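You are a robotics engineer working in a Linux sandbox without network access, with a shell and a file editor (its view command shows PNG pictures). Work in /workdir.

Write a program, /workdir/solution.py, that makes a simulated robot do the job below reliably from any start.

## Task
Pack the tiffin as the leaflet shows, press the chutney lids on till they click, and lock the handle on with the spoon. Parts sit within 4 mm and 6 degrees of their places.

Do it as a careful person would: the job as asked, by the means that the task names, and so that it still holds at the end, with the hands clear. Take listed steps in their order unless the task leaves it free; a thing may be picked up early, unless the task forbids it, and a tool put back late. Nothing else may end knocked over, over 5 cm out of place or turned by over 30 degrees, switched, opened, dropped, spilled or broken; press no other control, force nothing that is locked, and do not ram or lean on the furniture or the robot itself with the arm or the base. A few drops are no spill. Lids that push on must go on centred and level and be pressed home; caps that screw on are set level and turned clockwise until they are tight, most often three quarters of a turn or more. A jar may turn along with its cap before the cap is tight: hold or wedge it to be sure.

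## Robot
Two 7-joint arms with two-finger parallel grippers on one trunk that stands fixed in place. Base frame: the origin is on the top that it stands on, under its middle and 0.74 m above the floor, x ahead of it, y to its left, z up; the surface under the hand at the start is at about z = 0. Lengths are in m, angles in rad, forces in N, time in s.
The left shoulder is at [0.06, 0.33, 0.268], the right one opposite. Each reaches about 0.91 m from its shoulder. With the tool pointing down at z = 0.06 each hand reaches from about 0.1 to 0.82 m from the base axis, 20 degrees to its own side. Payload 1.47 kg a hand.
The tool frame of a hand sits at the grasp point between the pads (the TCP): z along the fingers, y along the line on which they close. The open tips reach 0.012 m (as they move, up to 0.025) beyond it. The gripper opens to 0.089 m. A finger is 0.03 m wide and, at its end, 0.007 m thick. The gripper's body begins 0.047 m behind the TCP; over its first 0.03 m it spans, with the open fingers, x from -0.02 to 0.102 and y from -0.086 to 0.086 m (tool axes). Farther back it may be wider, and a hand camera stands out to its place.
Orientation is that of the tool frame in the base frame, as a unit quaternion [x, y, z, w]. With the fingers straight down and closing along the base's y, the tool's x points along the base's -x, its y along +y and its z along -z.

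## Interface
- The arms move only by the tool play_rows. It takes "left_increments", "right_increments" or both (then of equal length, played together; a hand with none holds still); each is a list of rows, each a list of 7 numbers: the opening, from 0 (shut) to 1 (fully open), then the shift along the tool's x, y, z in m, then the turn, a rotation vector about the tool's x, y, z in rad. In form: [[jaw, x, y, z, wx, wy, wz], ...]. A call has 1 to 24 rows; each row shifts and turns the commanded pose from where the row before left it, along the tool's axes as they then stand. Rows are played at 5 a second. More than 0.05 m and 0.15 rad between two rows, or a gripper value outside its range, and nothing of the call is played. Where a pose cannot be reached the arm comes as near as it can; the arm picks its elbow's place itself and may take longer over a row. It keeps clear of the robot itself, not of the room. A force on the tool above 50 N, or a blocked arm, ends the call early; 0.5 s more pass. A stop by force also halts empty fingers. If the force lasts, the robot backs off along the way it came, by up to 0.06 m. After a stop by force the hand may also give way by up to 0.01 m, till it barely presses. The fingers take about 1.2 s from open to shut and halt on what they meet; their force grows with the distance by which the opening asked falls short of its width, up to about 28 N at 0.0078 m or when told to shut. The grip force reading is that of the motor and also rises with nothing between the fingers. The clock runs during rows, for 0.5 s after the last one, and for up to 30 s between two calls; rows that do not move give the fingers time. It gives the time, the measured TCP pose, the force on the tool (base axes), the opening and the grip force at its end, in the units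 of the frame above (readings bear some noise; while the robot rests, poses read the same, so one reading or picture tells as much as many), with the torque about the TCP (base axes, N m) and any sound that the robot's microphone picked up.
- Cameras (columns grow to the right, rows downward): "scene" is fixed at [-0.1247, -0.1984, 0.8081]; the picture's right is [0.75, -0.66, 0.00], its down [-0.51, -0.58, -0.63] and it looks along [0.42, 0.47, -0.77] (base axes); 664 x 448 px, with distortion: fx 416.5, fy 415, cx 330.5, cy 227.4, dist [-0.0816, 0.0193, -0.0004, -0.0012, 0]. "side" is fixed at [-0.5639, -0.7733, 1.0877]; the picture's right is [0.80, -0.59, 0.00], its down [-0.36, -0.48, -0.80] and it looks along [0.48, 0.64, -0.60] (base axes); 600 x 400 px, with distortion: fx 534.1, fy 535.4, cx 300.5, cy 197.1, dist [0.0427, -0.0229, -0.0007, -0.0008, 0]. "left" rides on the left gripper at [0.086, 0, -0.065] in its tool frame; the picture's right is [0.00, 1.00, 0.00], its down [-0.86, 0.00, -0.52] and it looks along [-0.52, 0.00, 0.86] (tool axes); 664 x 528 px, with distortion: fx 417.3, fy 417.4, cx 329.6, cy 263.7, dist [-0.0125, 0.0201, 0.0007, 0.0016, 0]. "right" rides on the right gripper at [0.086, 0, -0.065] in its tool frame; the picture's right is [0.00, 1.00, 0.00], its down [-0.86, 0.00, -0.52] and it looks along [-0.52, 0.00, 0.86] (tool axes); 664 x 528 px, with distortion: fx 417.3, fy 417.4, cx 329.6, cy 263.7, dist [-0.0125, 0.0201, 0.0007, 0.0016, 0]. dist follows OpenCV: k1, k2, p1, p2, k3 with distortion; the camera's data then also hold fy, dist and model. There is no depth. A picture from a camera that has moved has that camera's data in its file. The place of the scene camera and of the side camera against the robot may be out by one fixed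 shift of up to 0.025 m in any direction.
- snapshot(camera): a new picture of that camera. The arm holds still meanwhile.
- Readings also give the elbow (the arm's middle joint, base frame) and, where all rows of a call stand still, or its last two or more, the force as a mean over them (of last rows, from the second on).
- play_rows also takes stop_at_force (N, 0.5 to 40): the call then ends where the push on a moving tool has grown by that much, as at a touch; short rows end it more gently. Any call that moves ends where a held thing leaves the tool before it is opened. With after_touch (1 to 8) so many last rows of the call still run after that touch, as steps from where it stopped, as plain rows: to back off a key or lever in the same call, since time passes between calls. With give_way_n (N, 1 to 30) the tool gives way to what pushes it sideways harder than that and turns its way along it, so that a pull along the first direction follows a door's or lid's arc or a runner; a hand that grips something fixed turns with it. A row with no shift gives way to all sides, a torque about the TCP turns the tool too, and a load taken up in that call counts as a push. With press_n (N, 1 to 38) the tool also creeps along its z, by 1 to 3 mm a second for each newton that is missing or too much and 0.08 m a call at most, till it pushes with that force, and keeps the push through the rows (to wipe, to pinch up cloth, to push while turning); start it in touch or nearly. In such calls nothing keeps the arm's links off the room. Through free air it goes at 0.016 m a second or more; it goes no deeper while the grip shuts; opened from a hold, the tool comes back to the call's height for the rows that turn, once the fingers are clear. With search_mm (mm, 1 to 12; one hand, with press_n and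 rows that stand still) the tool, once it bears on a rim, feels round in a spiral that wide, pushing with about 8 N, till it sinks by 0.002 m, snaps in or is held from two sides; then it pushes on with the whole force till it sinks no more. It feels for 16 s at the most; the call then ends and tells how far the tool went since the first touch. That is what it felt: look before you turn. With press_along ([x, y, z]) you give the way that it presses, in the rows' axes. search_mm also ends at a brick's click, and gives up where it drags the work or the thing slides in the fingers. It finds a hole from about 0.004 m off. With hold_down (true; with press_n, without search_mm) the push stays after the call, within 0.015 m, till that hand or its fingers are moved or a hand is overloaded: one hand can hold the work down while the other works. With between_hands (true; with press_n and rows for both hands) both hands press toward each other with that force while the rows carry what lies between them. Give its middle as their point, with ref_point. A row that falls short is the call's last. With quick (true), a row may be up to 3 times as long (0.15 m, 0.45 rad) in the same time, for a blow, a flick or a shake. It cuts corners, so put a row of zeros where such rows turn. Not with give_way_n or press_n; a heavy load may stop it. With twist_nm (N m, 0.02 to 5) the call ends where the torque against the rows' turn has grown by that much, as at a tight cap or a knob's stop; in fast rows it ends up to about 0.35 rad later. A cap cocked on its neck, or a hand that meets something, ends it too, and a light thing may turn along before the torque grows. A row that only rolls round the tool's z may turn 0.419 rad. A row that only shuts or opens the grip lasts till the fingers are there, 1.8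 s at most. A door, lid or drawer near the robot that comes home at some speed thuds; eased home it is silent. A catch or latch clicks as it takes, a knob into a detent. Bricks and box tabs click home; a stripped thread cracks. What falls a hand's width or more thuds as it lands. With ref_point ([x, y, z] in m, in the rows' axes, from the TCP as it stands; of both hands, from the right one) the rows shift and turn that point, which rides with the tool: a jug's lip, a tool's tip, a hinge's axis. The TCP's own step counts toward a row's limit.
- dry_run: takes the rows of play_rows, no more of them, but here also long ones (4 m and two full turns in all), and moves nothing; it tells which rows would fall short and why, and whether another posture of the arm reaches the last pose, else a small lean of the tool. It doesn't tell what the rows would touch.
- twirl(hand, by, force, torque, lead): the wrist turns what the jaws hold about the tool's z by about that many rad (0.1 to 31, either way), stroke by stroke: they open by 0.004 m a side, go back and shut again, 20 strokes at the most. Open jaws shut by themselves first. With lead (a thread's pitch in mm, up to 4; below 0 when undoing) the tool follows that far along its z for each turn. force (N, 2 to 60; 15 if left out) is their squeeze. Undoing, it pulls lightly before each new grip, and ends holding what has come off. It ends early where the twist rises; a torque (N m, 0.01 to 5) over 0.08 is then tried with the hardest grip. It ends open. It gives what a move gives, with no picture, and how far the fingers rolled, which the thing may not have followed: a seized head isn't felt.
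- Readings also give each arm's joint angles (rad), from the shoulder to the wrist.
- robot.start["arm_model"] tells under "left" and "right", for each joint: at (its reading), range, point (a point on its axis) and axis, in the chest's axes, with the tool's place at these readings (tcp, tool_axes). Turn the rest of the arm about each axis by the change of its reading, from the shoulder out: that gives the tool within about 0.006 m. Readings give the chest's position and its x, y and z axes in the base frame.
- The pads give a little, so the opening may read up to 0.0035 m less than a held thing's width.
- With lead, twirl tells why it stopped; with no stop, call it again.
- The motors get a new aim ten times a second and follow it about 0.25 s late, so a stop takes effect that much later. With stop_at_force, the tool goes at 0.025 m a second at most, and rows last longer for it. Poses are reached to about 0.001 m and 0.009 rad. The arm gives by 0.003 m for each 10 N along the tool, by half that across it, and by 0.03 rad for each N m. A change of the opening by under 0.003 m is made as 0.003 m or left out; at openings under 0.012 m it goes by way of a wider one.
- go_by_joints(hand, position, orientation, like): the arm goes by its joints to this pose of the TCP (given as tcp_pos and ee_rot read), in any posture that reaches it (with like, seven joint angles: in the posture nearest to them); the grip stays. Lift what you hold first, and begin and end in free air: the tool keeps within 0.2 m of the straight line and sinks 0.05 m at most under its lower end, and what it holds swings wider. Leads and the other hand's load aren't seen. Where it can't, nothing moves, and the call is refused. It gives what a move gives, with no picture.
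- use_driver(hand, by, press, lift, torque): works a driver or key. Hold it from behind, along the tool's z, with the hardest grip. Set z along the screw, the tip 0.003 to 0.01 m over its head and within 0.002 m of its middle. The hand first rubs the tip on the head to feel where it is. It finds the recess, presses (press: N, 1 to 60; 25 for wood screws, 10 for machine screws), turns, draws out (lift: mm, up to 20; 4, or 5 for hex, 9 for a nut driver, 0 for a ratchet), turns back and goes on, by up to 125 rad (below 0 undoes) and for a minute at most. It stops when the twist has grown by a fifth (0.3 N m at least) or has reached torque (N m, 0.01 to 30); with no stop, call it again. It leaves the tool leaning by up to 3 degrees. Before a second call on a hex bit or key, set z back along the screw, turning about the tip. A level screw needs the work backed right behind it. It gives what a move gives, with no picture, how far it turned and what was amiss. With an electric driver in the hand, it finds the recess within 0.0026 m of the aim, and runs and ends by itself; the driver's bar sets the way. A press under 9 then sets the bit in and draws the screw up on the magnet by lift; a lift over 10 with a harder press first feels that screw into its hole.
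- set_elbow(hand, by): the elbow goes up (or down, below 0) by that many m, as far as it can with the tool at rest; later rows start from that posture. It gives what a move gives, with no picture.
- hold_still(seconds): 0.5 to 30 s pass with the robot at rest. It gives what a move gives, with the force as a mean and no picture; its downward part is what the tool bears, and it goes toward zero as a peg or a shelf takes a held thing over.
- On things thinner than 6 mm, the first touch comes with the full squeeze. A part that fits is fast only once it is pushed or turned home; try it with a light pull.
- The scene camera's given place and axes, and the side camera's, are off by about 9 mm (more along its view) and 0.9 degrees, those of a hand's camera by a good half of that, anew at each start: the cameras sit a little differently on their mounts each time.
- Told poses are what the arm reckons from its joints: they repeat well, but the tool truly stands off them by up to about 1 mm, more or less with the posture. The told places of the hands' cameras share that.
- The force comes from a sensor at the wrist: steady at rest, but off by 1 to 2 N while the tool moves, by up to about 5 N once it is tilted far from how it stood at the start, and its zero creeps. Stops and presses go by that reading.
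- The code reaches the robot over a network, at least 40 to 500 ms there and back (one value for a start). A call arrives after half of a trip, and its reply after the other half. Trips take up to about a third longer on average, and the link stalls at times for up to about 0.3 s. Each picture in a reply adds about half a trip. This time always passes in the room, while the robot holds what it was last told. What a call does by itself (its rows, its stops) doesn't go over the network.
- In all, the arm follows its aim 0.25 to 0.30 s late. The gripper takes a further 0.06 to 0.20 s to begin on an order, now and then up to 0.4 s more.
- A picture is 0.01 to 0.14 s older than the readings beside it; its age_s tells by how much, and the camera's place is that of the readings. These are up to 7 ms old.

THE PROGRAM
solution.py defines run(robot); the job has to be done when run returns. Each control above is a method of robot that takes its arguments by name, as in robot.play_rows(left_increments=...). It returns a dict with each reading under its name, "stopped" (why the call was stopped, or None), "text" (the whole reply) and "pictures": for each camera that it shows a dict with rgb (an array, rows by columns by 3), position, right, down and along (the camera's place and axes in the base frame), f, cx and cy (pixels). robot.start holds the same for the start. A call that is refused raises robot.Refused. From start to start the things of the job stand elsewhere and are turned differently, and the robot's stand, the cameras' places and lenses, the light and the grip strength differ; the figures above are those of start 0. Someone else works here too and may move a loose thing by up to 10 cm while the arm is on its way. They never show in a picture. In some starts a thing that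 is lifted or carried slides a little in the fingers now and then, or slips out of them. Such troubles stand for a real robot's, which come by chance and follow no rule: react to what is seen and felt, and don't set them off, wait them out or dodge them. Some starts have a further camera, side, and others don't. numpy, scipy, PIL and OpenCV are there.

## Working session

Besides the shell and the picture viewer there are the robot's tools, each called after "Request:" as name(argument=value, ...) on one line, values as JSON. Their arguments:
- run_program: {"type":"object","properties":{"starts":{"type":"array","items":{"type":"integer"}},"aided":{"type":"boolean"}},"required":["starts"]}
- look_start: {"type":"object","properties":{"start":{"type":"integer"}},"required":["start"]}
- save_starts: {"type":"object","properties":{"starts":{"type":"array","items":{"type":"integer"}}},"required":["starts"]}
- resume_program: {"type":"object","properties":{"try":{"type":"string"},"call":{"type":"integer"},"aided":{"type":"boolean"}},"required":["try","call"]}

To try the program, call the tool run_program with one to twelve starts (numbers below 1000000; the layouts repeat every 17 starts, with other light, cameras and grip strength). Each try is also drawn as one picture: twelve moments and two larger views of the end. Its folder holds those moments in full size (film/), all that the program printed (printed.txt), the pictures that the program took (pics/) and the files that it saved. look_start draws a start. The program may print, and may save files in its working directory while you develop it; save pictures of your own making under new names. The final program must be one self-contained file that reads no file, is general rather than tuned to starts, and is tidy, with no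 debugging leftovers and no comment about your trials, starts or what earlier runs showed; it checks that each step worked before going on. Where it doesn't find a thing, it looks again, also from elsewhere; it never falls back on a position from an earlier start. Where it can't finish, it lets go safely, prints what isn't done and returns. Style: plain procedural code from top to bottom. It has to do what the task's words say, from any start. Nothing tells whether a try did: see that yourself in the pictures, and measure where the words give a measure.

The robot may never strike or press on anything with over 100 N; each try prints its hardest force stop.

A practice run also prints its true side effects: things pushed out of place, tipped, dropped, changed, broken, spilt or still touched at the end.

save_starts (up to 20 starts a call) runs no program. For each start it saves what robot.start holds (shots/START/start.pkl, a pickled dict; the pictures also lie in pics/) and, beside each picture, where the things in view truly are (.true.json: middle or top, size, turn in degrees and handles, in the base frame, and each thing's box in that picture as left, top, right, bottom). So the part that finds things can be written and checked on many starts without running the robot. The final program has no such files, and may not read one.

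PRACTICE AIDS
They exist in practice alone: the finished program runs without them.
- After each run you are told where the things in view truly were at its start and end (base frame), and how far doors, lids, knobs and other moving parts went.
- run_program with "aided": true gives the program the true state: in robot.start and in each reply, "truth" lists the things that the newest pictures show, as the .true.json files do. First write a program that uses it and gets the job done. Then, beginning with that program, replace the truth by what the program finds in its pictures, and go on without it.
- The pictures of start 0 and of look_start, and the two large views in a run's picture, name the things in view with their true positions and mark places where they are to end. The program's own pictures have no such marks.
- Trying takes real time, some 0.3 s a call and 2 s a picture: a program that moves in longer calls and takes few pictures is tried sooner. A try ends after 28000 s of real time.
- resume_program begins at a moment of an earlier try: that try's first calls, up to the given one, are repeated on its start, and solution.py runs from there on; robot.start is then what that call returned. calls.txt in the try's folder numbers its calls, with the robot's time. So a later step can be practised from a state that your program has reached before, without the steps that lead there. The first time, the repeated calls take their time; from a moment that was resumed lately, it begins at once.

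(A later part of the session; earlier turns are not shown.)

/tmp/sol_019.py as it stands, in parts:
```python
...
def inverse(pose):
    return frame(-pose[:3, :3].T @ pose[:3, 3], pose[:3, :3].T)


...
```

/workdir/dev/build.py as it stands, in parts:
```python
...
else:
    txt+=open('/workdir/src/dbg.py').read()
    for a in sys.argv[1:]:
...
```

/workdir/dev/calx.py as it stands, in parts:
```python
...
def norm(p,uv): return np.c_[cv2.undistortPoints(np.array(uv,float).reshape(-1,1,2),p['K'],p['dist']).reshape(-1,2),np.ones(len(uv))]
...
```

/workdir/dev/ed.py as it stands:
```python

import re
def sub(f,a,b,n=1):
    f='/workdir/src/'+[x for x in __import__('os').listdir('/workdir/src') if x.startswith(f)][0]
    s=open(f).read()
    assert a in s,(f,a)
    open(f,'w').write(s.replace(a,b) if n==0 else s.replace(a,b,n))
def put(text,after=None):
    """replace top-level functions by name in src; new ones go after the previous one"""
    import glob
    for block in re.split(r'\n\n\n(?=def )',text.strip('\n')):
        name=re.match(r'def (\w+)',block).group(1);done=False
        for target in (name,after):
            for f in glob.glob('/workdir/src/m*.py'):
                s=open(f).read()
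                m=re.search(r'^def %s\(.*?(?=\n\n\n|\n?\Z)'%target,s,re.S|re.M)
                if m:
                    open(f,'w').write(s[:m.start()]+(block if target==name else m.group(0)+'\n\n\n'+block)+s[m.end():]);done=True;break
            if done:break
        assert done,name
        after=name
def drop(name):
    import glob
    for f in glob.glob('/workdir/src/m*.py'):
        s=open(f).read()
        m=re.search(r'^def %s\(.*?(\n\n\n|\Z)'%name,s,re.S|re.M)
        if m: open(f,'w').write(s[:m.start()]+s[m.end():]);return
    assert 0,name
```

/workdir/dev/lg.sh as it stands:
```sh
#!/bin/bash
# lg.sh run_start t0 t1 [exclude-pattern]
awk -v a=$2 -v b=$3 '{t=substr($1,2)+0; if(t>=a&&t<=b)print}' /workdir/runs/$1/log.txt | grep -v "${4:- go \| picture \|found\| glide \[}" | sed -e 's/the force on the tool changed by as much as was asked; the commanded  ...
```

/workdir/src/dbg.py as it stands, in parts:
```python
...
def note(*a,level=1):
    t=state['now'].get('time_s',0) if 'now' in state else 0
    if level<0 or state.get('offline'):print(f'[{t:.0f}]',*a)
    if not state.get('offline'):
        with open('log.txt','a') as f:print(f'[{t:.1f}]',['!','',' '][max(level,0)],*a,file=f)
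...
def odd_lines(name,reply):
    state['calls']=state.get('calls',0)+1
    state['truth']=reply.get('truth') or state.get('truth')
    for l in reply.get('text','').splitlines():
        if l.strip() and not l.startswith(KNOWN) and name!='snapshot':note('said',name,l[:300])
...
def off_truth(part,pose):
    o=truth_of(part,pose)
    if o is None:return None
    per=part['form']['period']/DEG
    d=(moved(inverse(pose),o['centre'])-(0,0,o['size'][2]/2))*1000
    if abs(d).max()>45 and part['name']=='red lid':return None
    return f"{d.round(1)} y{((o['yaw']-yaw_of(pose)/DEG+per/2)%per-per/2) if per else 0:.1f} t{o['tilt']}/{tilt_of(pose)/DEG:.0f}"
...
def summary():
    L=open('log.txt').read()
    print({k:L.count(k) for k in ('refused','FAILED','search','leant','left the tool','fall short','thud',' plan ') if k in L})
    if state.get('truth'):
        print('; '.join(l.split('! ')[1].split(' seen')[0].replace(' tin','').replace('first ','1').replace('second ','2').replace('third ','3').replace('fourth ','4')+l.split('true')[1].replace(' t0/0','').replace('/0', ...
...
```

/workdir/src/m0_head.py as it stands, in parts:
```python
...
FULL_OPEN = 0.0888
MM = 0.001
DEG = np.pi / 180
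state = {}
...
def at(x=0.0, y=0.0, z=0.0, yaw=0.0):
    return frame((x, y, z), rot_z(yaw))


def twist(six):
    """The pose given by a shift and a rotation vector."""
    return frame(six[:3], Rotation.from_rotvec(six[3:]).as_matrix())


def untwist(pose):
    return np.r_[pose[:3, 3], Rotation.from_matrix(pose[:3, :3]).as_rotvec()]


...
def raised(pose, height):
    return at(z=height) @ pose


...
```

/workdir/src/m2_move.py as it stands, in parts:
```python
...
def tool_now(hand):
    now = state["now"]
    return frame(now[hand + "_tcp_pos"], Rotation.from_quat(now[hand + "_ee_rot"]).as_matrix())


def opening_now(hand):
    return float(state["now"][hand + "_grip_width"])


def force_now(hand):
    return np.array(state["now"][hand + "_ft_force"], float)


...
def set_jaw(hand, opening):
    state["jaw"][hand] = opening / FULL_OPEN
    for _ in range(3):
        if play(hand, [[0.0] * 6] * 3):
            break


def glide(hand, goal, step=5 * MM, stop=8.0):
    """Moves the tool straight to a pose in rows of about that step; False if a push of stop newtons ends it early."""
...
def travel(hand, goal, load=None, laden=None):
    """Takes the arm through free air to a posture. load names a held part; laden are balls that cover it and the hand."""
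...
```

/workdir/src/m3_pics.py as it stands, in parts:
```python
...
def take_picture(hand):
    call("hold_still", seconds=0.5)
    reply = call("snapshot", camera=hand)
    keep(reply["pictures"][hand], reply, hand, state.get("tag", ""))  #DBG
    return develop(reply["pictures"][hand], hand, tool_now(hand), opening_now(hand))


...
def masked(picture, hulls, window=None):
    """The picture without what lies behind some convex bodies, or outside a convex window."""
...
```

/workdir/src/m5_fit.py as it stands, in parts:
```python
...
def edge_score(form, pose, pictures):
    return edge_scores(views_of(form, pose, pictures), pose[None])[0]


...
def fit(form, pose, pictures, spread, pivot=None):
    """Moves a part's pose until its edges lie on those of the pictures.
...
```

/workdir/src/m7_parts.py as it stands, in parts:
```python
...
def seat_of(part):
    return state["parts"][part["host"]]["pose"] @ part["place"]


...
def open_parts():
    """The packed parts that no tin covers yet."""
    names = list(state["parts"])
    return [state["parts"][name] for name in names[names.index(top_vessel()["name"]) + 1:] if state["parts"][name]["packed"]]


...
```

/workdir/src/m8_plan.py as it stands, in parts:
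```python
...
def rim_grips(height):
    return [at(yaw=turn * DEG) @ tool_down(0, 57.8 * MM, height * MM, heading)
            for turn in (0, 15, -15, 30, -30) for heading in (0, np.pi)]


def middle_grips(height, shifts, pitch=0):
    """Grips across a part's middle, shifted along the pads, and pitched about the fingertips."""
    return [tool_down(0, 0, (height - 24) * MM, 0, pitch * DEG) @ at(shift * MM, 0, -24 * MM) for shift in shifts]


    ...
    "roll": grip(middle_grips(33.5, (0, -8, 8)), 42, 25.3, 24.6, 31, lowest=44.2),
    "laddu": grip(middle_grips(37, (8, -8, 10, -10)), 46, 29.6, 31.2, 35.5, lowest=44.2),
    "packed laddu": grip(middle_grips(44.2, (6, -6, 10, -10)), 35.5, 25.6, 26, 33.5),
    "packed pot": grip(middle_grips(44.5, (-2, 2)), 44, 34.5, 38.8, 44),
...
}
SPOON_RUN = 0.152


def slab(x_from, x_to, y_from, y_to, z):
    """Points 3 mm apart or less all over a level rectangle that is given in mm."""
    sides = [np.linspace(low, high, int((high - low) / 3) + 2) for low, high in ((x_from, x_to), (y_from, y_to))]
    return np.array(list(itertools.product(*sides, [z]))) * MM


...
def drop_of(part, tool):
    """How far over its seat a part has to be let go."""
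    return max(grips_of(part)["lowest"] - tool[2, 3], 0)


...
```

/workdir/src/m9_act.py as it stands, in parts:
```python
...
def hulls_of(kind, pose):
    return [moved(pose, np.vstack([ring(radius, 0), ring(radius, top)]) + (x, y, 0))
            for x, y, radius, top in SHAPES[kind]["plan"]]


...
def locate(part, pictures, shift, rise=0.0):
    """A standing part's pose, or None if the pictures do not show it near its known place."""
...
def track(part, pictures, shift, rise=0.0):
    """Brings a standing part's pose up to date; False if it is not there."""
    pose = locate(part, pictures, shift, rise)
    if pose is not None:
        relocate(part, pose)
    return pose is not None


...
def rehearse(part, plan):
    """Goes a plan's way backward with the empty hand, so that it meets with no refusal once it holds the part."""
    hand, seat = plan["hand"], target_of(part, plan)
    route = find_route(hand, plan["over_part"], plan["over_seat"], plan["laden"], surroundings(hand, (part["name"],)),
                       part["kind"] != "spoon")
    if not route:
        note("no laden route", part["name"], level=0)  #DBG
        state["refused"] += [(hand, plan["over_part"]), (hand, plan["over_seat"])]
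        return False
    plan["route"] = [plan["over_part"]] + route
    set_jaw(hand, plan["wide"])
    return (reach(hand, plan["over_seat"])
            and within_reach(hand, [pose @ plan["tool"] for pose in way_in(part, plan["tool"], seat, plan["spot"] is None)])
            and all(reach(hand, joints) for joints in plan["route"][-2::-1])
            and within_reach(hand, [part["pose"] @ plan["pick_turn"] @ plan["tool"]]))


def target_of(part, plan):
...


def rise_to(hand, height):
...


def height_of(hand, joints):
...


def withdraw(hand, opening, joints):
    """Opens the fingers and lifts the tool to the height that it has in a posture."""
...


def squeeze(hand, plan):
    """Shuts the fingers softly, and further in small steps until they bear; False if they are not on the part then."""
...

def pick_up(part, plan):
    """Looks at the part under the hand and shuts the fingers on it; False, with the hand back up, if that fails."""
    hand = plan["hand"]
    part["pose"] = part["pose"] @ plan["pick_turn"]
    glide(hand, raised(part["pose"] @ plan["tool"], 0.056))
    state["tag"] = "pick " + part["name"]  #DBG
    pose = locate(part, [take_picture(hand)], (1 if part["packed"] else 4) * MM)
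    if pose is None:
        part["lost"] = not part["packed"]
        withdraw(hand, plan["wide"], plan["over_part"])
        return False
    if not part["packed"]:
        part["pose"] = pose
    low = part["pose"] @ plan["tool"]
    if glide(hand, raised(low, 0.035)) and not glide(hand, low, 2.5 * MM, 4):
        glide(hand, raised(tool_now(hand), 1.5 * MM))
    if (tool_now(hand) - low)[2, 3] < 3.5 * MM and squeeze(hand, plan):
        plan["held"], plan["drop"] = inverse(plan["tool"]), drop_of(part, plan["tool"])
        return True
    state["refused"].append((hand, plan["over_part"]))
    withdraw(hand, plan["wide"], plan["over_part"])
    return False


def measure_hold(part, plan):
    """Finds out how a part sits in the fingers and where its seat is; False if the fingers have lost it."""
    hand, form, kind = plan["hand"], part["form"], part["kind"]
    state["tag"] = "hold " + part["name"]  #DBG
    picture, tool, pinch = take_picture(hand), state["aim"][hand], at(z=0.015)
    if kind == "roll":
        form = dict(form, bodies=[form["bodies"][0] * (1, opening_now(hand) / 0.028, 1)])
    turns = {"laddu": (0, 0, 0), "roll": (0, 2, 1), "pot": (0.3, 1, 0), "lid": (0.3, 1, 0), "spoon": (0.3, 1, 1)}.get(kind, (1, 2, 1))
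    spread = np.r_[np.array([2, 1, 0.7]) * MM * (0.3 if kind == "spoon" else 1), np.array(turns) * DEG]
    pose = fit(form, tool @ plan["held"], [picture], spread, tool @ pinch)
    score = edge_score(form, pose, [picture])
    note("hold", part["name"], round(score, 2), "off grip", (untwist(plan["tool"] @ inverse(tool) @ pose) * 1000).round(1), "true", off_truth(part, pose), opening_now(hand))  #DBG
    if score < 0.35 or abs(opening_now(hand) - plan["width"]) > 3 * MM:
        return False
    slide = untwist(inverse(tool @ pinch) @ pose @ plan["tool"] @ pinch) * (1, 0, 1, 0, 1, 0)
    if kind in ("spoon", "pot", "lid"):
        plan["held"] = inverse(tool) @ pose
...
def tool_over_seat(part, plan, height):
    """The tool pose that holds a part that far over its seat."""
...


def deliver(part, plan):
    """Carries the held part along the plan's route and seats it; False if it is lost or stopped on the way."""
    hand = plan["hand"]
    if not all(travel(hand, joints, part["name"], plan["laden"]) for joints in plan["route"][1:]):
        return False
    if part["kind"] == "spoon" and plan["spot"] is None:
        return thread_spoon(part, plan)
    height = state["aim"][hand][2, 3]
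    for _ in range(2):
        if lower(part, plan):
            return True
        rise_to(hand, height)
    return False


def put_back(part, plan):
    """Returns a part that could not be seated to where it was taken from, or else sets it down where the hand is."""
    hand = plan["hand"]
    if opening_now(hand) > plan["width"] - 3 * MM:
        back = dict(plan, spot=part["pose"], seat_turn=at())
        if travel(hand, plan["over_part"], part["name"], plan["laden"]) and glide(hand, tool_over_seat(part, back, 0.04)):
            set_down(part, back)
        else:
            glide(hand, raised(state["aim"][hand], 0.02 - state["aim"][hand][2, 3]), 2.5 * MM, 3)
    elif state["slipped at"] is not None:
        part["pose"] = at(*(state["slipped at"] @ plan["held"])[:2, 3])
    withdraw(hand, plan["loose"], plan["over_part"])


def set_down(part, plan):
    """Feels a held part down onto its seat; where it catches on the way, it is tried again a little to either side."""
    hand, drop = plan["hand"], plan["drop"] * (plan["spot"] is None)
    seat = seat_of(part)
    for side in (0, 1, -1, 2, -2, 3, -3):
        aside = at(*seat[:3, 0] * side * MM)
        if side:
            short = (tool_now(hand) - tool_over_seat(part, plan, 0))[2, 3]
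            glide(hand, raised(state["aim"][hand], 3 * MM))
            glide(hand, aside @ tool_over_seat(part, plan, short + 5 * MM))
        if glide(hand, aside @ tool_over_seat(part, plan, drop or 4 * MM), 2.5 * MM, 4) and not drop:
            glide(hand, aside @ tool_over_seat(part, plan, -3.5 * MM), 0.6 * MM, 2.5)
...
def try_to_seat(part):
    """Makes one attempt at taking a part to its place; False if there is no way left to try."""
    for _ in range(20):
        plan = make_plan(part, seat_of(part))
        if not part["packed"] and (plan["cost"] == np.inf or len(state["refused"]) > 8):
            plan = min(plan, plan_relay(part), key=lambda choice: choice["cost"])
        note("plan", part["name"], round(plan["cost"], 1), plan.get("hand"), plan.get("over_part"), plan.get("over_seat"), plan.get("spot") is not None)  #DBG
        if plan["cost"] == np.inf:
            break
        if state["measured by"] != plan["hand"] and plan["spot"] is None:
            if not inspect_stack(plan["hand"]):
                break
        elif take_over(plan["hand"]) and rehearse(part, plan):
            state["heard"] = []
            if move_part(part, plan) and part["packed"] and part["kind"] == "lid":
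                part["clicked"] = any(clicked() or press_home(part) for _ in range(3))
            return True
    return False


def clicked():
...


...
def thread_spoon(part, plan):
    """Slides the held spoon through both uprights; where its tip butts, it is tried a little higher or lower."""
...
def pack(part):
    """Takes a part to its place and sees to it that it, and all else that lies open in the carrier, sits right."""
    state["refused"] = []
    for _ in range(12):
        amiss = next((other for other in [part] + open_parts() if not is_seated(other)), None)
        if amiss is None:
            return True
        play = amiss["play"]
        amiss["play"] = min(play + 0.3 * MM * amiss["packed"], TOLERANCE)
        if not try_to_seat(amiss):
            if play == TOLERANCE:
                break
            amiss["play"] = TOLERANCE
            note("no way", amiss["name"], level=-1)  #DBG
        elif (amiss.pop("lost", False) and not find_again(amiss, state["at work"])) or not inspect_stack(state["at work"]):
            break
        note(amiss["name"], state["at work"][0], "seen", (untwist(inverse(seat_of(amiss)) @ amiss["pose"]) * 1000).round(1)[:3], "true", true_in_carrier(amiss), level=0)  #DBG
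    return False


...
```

```bash
cd /workdir && rm -rf src_bak2 && cp -r src src_bak2 && python3 - <<'E'
exec(open('dev/ed.py').read())
put('''
def pick_up(part, plan):
    """Looks at the part under the hand and shuts the fingers on it; False if that fails."""
    hand = plan["hand"]
    set_jaw(hand, plan["wide"])
    glide(hand, raised(part["pose"] @ plan["tool"], 0.056))
    state["tag"] = "pick " + part["name"]  #DBG
    pose = locate(part, [take_picture(hand)], (1 if part["packed"] else 4) * MM)
    if pose is None:
        part["lost"] = not part["packed"]
        return False
    if not part["packed"]:
        part["pose"] = pose
    low = part["pose"] @ plan["tool"]
    if glide(hand, raised(low, 0.035)) and not glide(hand, low, 2.5 * MM, 4):
        glide(hand, raised(tool_now(hand), 1.5 * MM))
    if (tool_now(hand) - low)[2, 3] < 3.5 * MM and squeeze(hand, plan):
        return True
    state["refused"].append((hand, plan["over_part"]))
    return False


def steady(laddu, plan):
    """Lets a laddu go just over its plate, so that it rolls onto its steady side there and not in the tin."""
    return all(pick_up(laddu, plan) and glide(plan["hand"], raised(state["aim"][plan["hand"]], 8 * MM)) for _ in range(2))


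def held_form(part, hand):
    """A part's shape in the fingers, which squash a roll."""
    form = part["form"]
    return dict(form, bodies=[form["bodies"][0] * (1, opening_now(hand) / 0.028, 1)]) if part["kind"] == "roll" else form


def fit_held(part, plan, picture):
    """The pose in the tool frame in which a picture shows a held part."""
    spread = np.multiply(PLAY_IN_GRIP.get(part["kind"], PLAY_IN_GRIP["tin"]), [MM] * 3 + [DEG] * 3)
    tool = picture["tool"]
    return inverse(tool) @ fit(held_form(part, plan["hand"]), tool @ inverse(plan["tool"]), [picture], spread, tool @ PINCH)


def measure_hold(part, plan):
    """Finds out how a part sits in the fingers and where its seat is; False if the fingers have lost it."""
    hand, form = plan["hand"], held_form(part, plan["hand"])
    state["tag"] = "hold " + part["name"]  #DBG
    picture = take_picture(hand)
    seen = fit_held(part, plan, picture)
    score, unmoved = (edge_score(form, picture["tool"] @ pose, [picture]) for pose in (seen, plan["first seen"]))
    note("hold", part["name"], round(score, 2), round(unmoved, 2), "off grip", (untwist(plan["tool"] @ seen) * 1000).round(1), "slid", (untwist(inverse(PINCH) @ seen @ inverse(plan["first seen"]) @ PINCH) * 1000).round(1), "true", off_truth(part, picture["tool"] @ inverse(plan["tool"])), opening_now(hand))  #DBG
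    if score < 0.35 or abs(opening_now(hand) - plan["width"]) > 3 * MM:
        return False
    if part["kind"] in ("spoon", "pot", "lid"):
        plan["held"] = seen
    elif unmoved < score - 0.15:
        slide = untwist(inverse(PINCH) @ seen @ inverse(plan["first seen"]) @ PINCH) * (1, 0, 1, 0, 1, 0)
        plan["held"] = PINCH @ twist(slide) @ inverse(plan["tool"] @ PINCH)
    if plan["spot"] is not None:
        return True
    host, past = state["parts"][part["host"]], [masked(picture, hulls_of(part["kind"], picture["tool"] @ seen))]
    return locate(host, past, MM) is not None if host["kind"] == "carrier" else track(host, past, 0.7 * MM)
''')
put('''
def deliver(part, plan):
    """Lifts a gripped part, carries it along the plan's route and seats it; False if it is lost or stopped on the way."""
    hand = plan["hand"]
    state["slipped at"], part["packed"], plan["held"] = None, False, inverse(plan["tool"])
    glide(hand, raised(state["aim"][hand], 6 * MM))
    plan["first seen"] = fit_held(part, plan, take_picture(hand))
    rise_to(hand, height_of(hand, plan["over_part"]))
    if not all(travel(hand, joints, part["name"], plan["laden"]) for joints in plan["route"][1:]):
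        return False
    if part["kind"] == "spoon" and plan["spot"] is None:
        return thread_spoon(part, plan)
    for _ in range(2):
        if lower(part, plan):
            return True
        rise_to(hand, height_of(hand, plan["over_seat"]))
    return False


def put_back(part, plan):
    """Returns a part that could not be seated to where it was taken from, or else sets it down where the hand is."""
    hand, slipped_at = plan["hand"], state["slipped at"]
    if opening_now(hand) > plan["width"] - 3 * MM:
        back = dict(plan, spot=part["pose"], seat_turn=at())
        if travel(hand, plan["over_part"], part["name"], plan["laden"]) and glide(hand, tool_over_seat(part, back, 0.04)):
            set_down(part, back)
        else:
            glide(hand, raised(state["aim"][hand], 0.02 - state["aim"][hand][2, 3]), 2.5 * MM, 3)
    if slipped_at is not None:
        part["pose"] = at(*(slipped_at @ plan["held"])[:2, 3])
    part["lost"] = True
    withdraw(hand, plan["loose"], plan["over_part"])


def set_down(part, plan):
    """Feels a held part down onto its seat; where it catches on the way, it is tried again a little to each side."""
    hand, final = plan["hand"], plan["spot"] is None
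    drop = drop_of(part, plan["tool"]) * final
    low, lead = tool_over_seat(part, plan, drop), np.zeros(2)
    heights = [(tool_now(hand) - low)[2, 3] - step * MM for step in (3, 6)] + [0.016, 0.013, 0.010]
    for aside in HOPS:
        # The arm stops a little beside its aim, so the aim is made to lead by as much.
        for height in heights:
            if not glide(hand, at(*(aside + lead), height) @ low, 2.5 * MM, 3):
                break
            lead += 0.6 * (aside + (low - tool_now(hand))[:2, 3])
        else:
            glide(hand, at(*(aside + lead), max(height - 0.014, 0 if drop else -3.5 * MM)) @ low, 0.6 * MM, 2)
            if (tool_now(hand) - low)[2, 3] > 0.016 and not state["now"]["stopped"]:
                return set_down(part, dict(plan, held=plan["held"] @ inverse(low @ plan["held"]) @ at(*-aside) @ low @ plan["held"]))
        short = (tool_now(hand) - low)[2, 3]
        note("lowered", part["name"], (aside * 1000).round(1), round(short * 1000, 1), "at", ((tool_now(hand) - low)[:2, 3] * 1000).round(1), "lead", (lead * 1000).round(1), force_now(hand), state["now"][hand + "_torque"])  #DBG
        if short < (9 if not final else 4.5 if part["kind"] == "lid" else 2.8) * MM:
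            return True
        glide(hand, raised(state["aim"][hand], 8 * MM))
        heights = [short + 6 * MM, short + 3 * MM]
    return False


def lower(part, plan):
    """Lowers a held part onto its seat; False if it is lost or stopped on the way."""
    hand = plan["hand"]
    height = (state["aim"][hand] - tool_over_seat(part, plan, 0))[2, 3]
    for height in [height] + [0.047] * bool(part["tint"] != "steel" and height > 0.06):
        if not (glide(hand, tool_over_seat(part, plan, height)) and measure_hold(part, plan)
                and glide(hand, tool_over_seat(part, plan, height))):
            return False
    return set_down(part, plan)


def offset_of(part):
    """The level way from a packed part to its seat; for a lid, that of its pot."""
    part = state["parts"][part["host"]] if part["kind"] == "lid" else part
    return (seat_of(part) - part["pose"])[:2, 3]


def move_part(part, plan):
    """Carries a plan out. What is packed already is only shifted, except for a lid that has not clicked."""
    hand = plan["hand"]
    part["pose"] = part["pose"] @ plan["pick_turn"]
    if not ((part["kind"] != "laddu" or part["packed"] or steady(part, plan)) and pick_up(part, plan)):
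        withdraw(hand, plan["wide"], plan["over_part"])
        return False
    if part["packed"] and (part["kind"] != "lid" or part["clicked"]):
        glide(hand, at(*offset_of(part), 0.7 * MM) @ tool_now(hand), 0.7 * MM, 2.5)
    elif not deliver(part, plan):
        state["tag"] = "failed"; take_picture(plan["hand"]); note("FAILED", part["name"], off_truth(part, seat_of(part)), level=0)  #DBG
        put_back(part, plan)
        return False
    withdraw(hand, plan["loose"], plan["over_seat"])
    part.update(pose=target_of(part, dict(plan, seat_turn=at())), packed=plan["spot"] is None)
    return True


def is_seated(part):
    """Whether a part is packed and needs no setting right."""
    if not part["packed"] or (part["kind"] == "lid" and not part["clicked"]):
        return False
    movable = part["kind"] in ("pot", "lid", "laddu", "spoon") and part["name"] not in [other["host"] for other in open_parts()]
    return not movable or np.linalg.norm(offset_of(part)) < part["play"]
''')
sub('m9','''    set_jaw(hand, plan["wide"])
    return (reach''','''    set_jaw(hand, plan["wide"])
    return (reach''')
sub('m9','''part["packed"] and part["kind"] == "lid":
                part["clicked"]''','''part["packed"] and part["kind"] == "lid" and not part["clicked"]:
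                part["clicked"]''')
sub('m9','for _ in range(12):\n        amiss','for _ in range(16):\n        amiss')
sub('m8','SPOON_RUN = 0.152\n','''SPOON_RUN = 0.152
# The middle of the pads, and how far (mm, degrees) a held part may lie off its planned pose about that.
PINCH = at(z=0.015)
PLAY_IN_GRIP = {"tin": (2, 1, 1, 1, 2, 1), "laddu": (2, 1, 1, 0, 0, 0), "roll": (2, 1, 1, 0, 2, 1), "pot": (2, 1, 0.7, 0.3, 1, 0),
                "lid": (2, 1, 0.7, 0.3, 1, 0), "spoon": (0.6, 0.3, 0.2, 0.3, 1, 1)}
HOPS = [MM * radius * np.array([np.cos(angle), np.sin(angle)]) for radius, count in ((0, 1), (1, 7), (2, 11))
        for angle in np.arange(count) * 4 * np.pi / count]
''')
sub('m8','57.8 * MM','57.35 * MM')
sub('m8','middle_grips(37, (8, -8, 10, -10)), 46, 29.6','middle_grips(38, (8, -8, 10, -10)), 48, 29.6')
sub('m8','35.5, 25.6, 26, 33.5','32.5, 25.6, 26, 32')
sub('m2','''    state["jaw"][hand] = opening / FULL_OPEN
    for _ in range(3):''','''    tries, state["jaw"][hand] = 3 * (state["jaw"][hand] != opening / FULL_OPEN), opening / FULL_OPEN
    for _ in range(tries):''')
s=open('src/dbg.py').read()
s=s.replace("""    for l in reply.get('text','')""","""    for o in reply.get('truth') or []:
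        if o['name'].startswith(('tiffin carrier','mint','tomato')):
            c=np.array(o['centre']);k=state.setdefault('last',{});d=c-k.setdefault(o['name'],c)
            if np.abs(d).max()>0.0015:
                k[o['name']]=c
                if abs(d[2])<0.002 and c[2]<0.1:note('SHOVED',o['name'],(d*1000).round(),name)
    for l in reply.get('text','')""")
s=s.replace("'fall short','thud',","'fall short','thud','SHOVED','lowered',")
open('src/dbg.py','w').write(s)
E
grep -n "picture" runs/023_start19/log.txt | grep -E "spoon|inspect" | tail -14 | tr -s ' ' | tr '\n' ';'; dev/lg.sh 023_start19 1740 1779 " go \| picture \|route\|said" | cut -c1-170
```

```text
987:[1666.1] picture 128 left inspect;990:[1671.7] picture 129 left inspect;1020:[1718.5] picture 132 left inspect;1023:[1724.1] picture 133 left inspect;1038:[1738.2] picture 134 left pick spoon;1051:[1759.4] picture 135 left hold spoon;1055:[1761.5] picture 136 left hold spoon;1131:[1856.5] picture 141 left inspect;1134:[1862.1] picture 142 left inspect;1151:[1877.1] picture 143 left pick spoon;1166:[1900.1] picture 144 left hold spoon;1170:[1902.2] picture 145 left hold spoon;1196:[1938.1] picture 146 left inspect;1199:[1943.7] picture 147 left inspect;[1743.1] glide [ 454.7 -175.4 44.9] [-0.1 0.3 1.2 -2.5 0.9 2. ] [-1.4 1.4 -0.8] 0.0415
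[1747.4] grip 0.018000000000000002 0.0276 27.1 [-1.6 1.4 -0.4]
[1750.5] glide [ 454.7 -175.4 104.9] [ 0.6 0.1 0.4 -2.5 0.9 2. ] [-1.5 1.5 -1. ] 0.0276
[1758.3] glide [469.8 318.1 197. ] [-0.1 -0.1 -0.5 3.4 -1.8 2.9] [-1.5 1.2 -0.9] 0.0269
[1759.4] hold spoon 0.87 off grip [ 0.3 0.1 -0. 0.6 4.3 -0.2] true [-0.7 -0.5 1. ] y-0.5 t0/0 0.0269
[1759.4] track carrier 0.7 moved [-2.8 -0.4 0. -0. -0. 8.5] true [ 2.7 -0.6 2.1] y-0.0 t0/0 hold spoon
[1760.4] glide [465.8 316.2 197.4] [-0.1 0. 0.1 3.9 4.2 3.3] [-1.2 1.5 -0.9] 0.0269
[1761.5] hold spoon 0.85 off grip [ 0.3 -0.1 -0.5 0.7 -1.3 0. ] true [-0.8 -0.3 0.5] y0.5 t0/0 0.0269
[1761.5] track carrier 0.75 moved [-3. -0.6 0. 0. -0. 1.1] true [ 3. -0.4 2.1] y0.4 t0/0 hold spoon
[1762.7] glide [464. 315.5 187. ] [-0.5 0.1 0. 3.7 1.4 0.7] [-1.5 1.3 -1.2] 0.0269
[1766.2] glide [453. 310.5 187. ] [0.4 0.5 0.5 1.8 0.9 1. ] [-1.3 1.4 -1.3] 0.0269
[1766.2] poke 0.0645 0.3 0 True [-1.3 1.4 -1.3] [-1.3 -0.3 1.1] y0.6 t0/0
[1773.0] glide [349.4 263.2 187. ] [-0.9 0.1 1.2 3.7 3.2 0.7] [-1.3 1.4 -0.4] 0.0269
[1774.4] glide stop [ 9. 3.6 -1. ] [-1.2 1.2 -0.9]
[1774.4] poke -0.0615 0.3 0 False [-1.2 1.2 -0.9] [-1. 0.1 2.6] y0.6 t2/0
[1775.3] glide [352.7 264.7 187. ] [0.3 0.4 1.3 2.2 0.8 0.9] [-1.3 1.4 -0.9] 0.0269
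[1776.1] glide [349.6 263.3 187. ] [0.9 0.4 1. 3.8 3.9 2.6] [-1.6 1.3 -0.8] 0.0269
[1777.9] glide stop [ 8.6 3.5 -1.2] [-1.6 1.3 -1. ]
[1777.9] poke -0.0615 1.8 0 False [-1.6 1.3 -1. ] [-0.7 -0.2 4. ] y0.7 t2/0
[1778.8] glide [352.6 264.7 187. ] [ 0.9 -0.2 1.3 5.7 4.4 2.3] [-1.5 1.2 -1.2] 0.0269
```

```bash
cd /workdir; ls; wc -l src/*; cat src/m0.py src/m1.py src/m2.py
```

```text
dev
pics
runs
shots
solution.py
src
src_bak1
src_bak2
start0
t1.py
t10.py
t11.py
t12.py
t2.py
t3.py
t4.py
t5.py
t6.py
t7.py
t8.py
t9.py
   59 src/dbg.py
   77 src/m0_head.py
  216 src/m1_arm.py
   95 src/m2_move.py
  186 src/m3_pics.py
   86 src/m4_shapes.py
  184 src/m5_fit.py
   71 src/m6_look.py
  121 src/m7_parts.py
  193 src/m8_plan.py
  479 src/m9_act.py
 1767 totalcat: src/m0.py: No such file or directory
cat: src/m1.py: No such file or directory
cat: src/m2.py: No such file or directory
```

```bash
cd /workdir; cat src/m9.py
```

```text
cat: src/m9.py: No such file or directory
```

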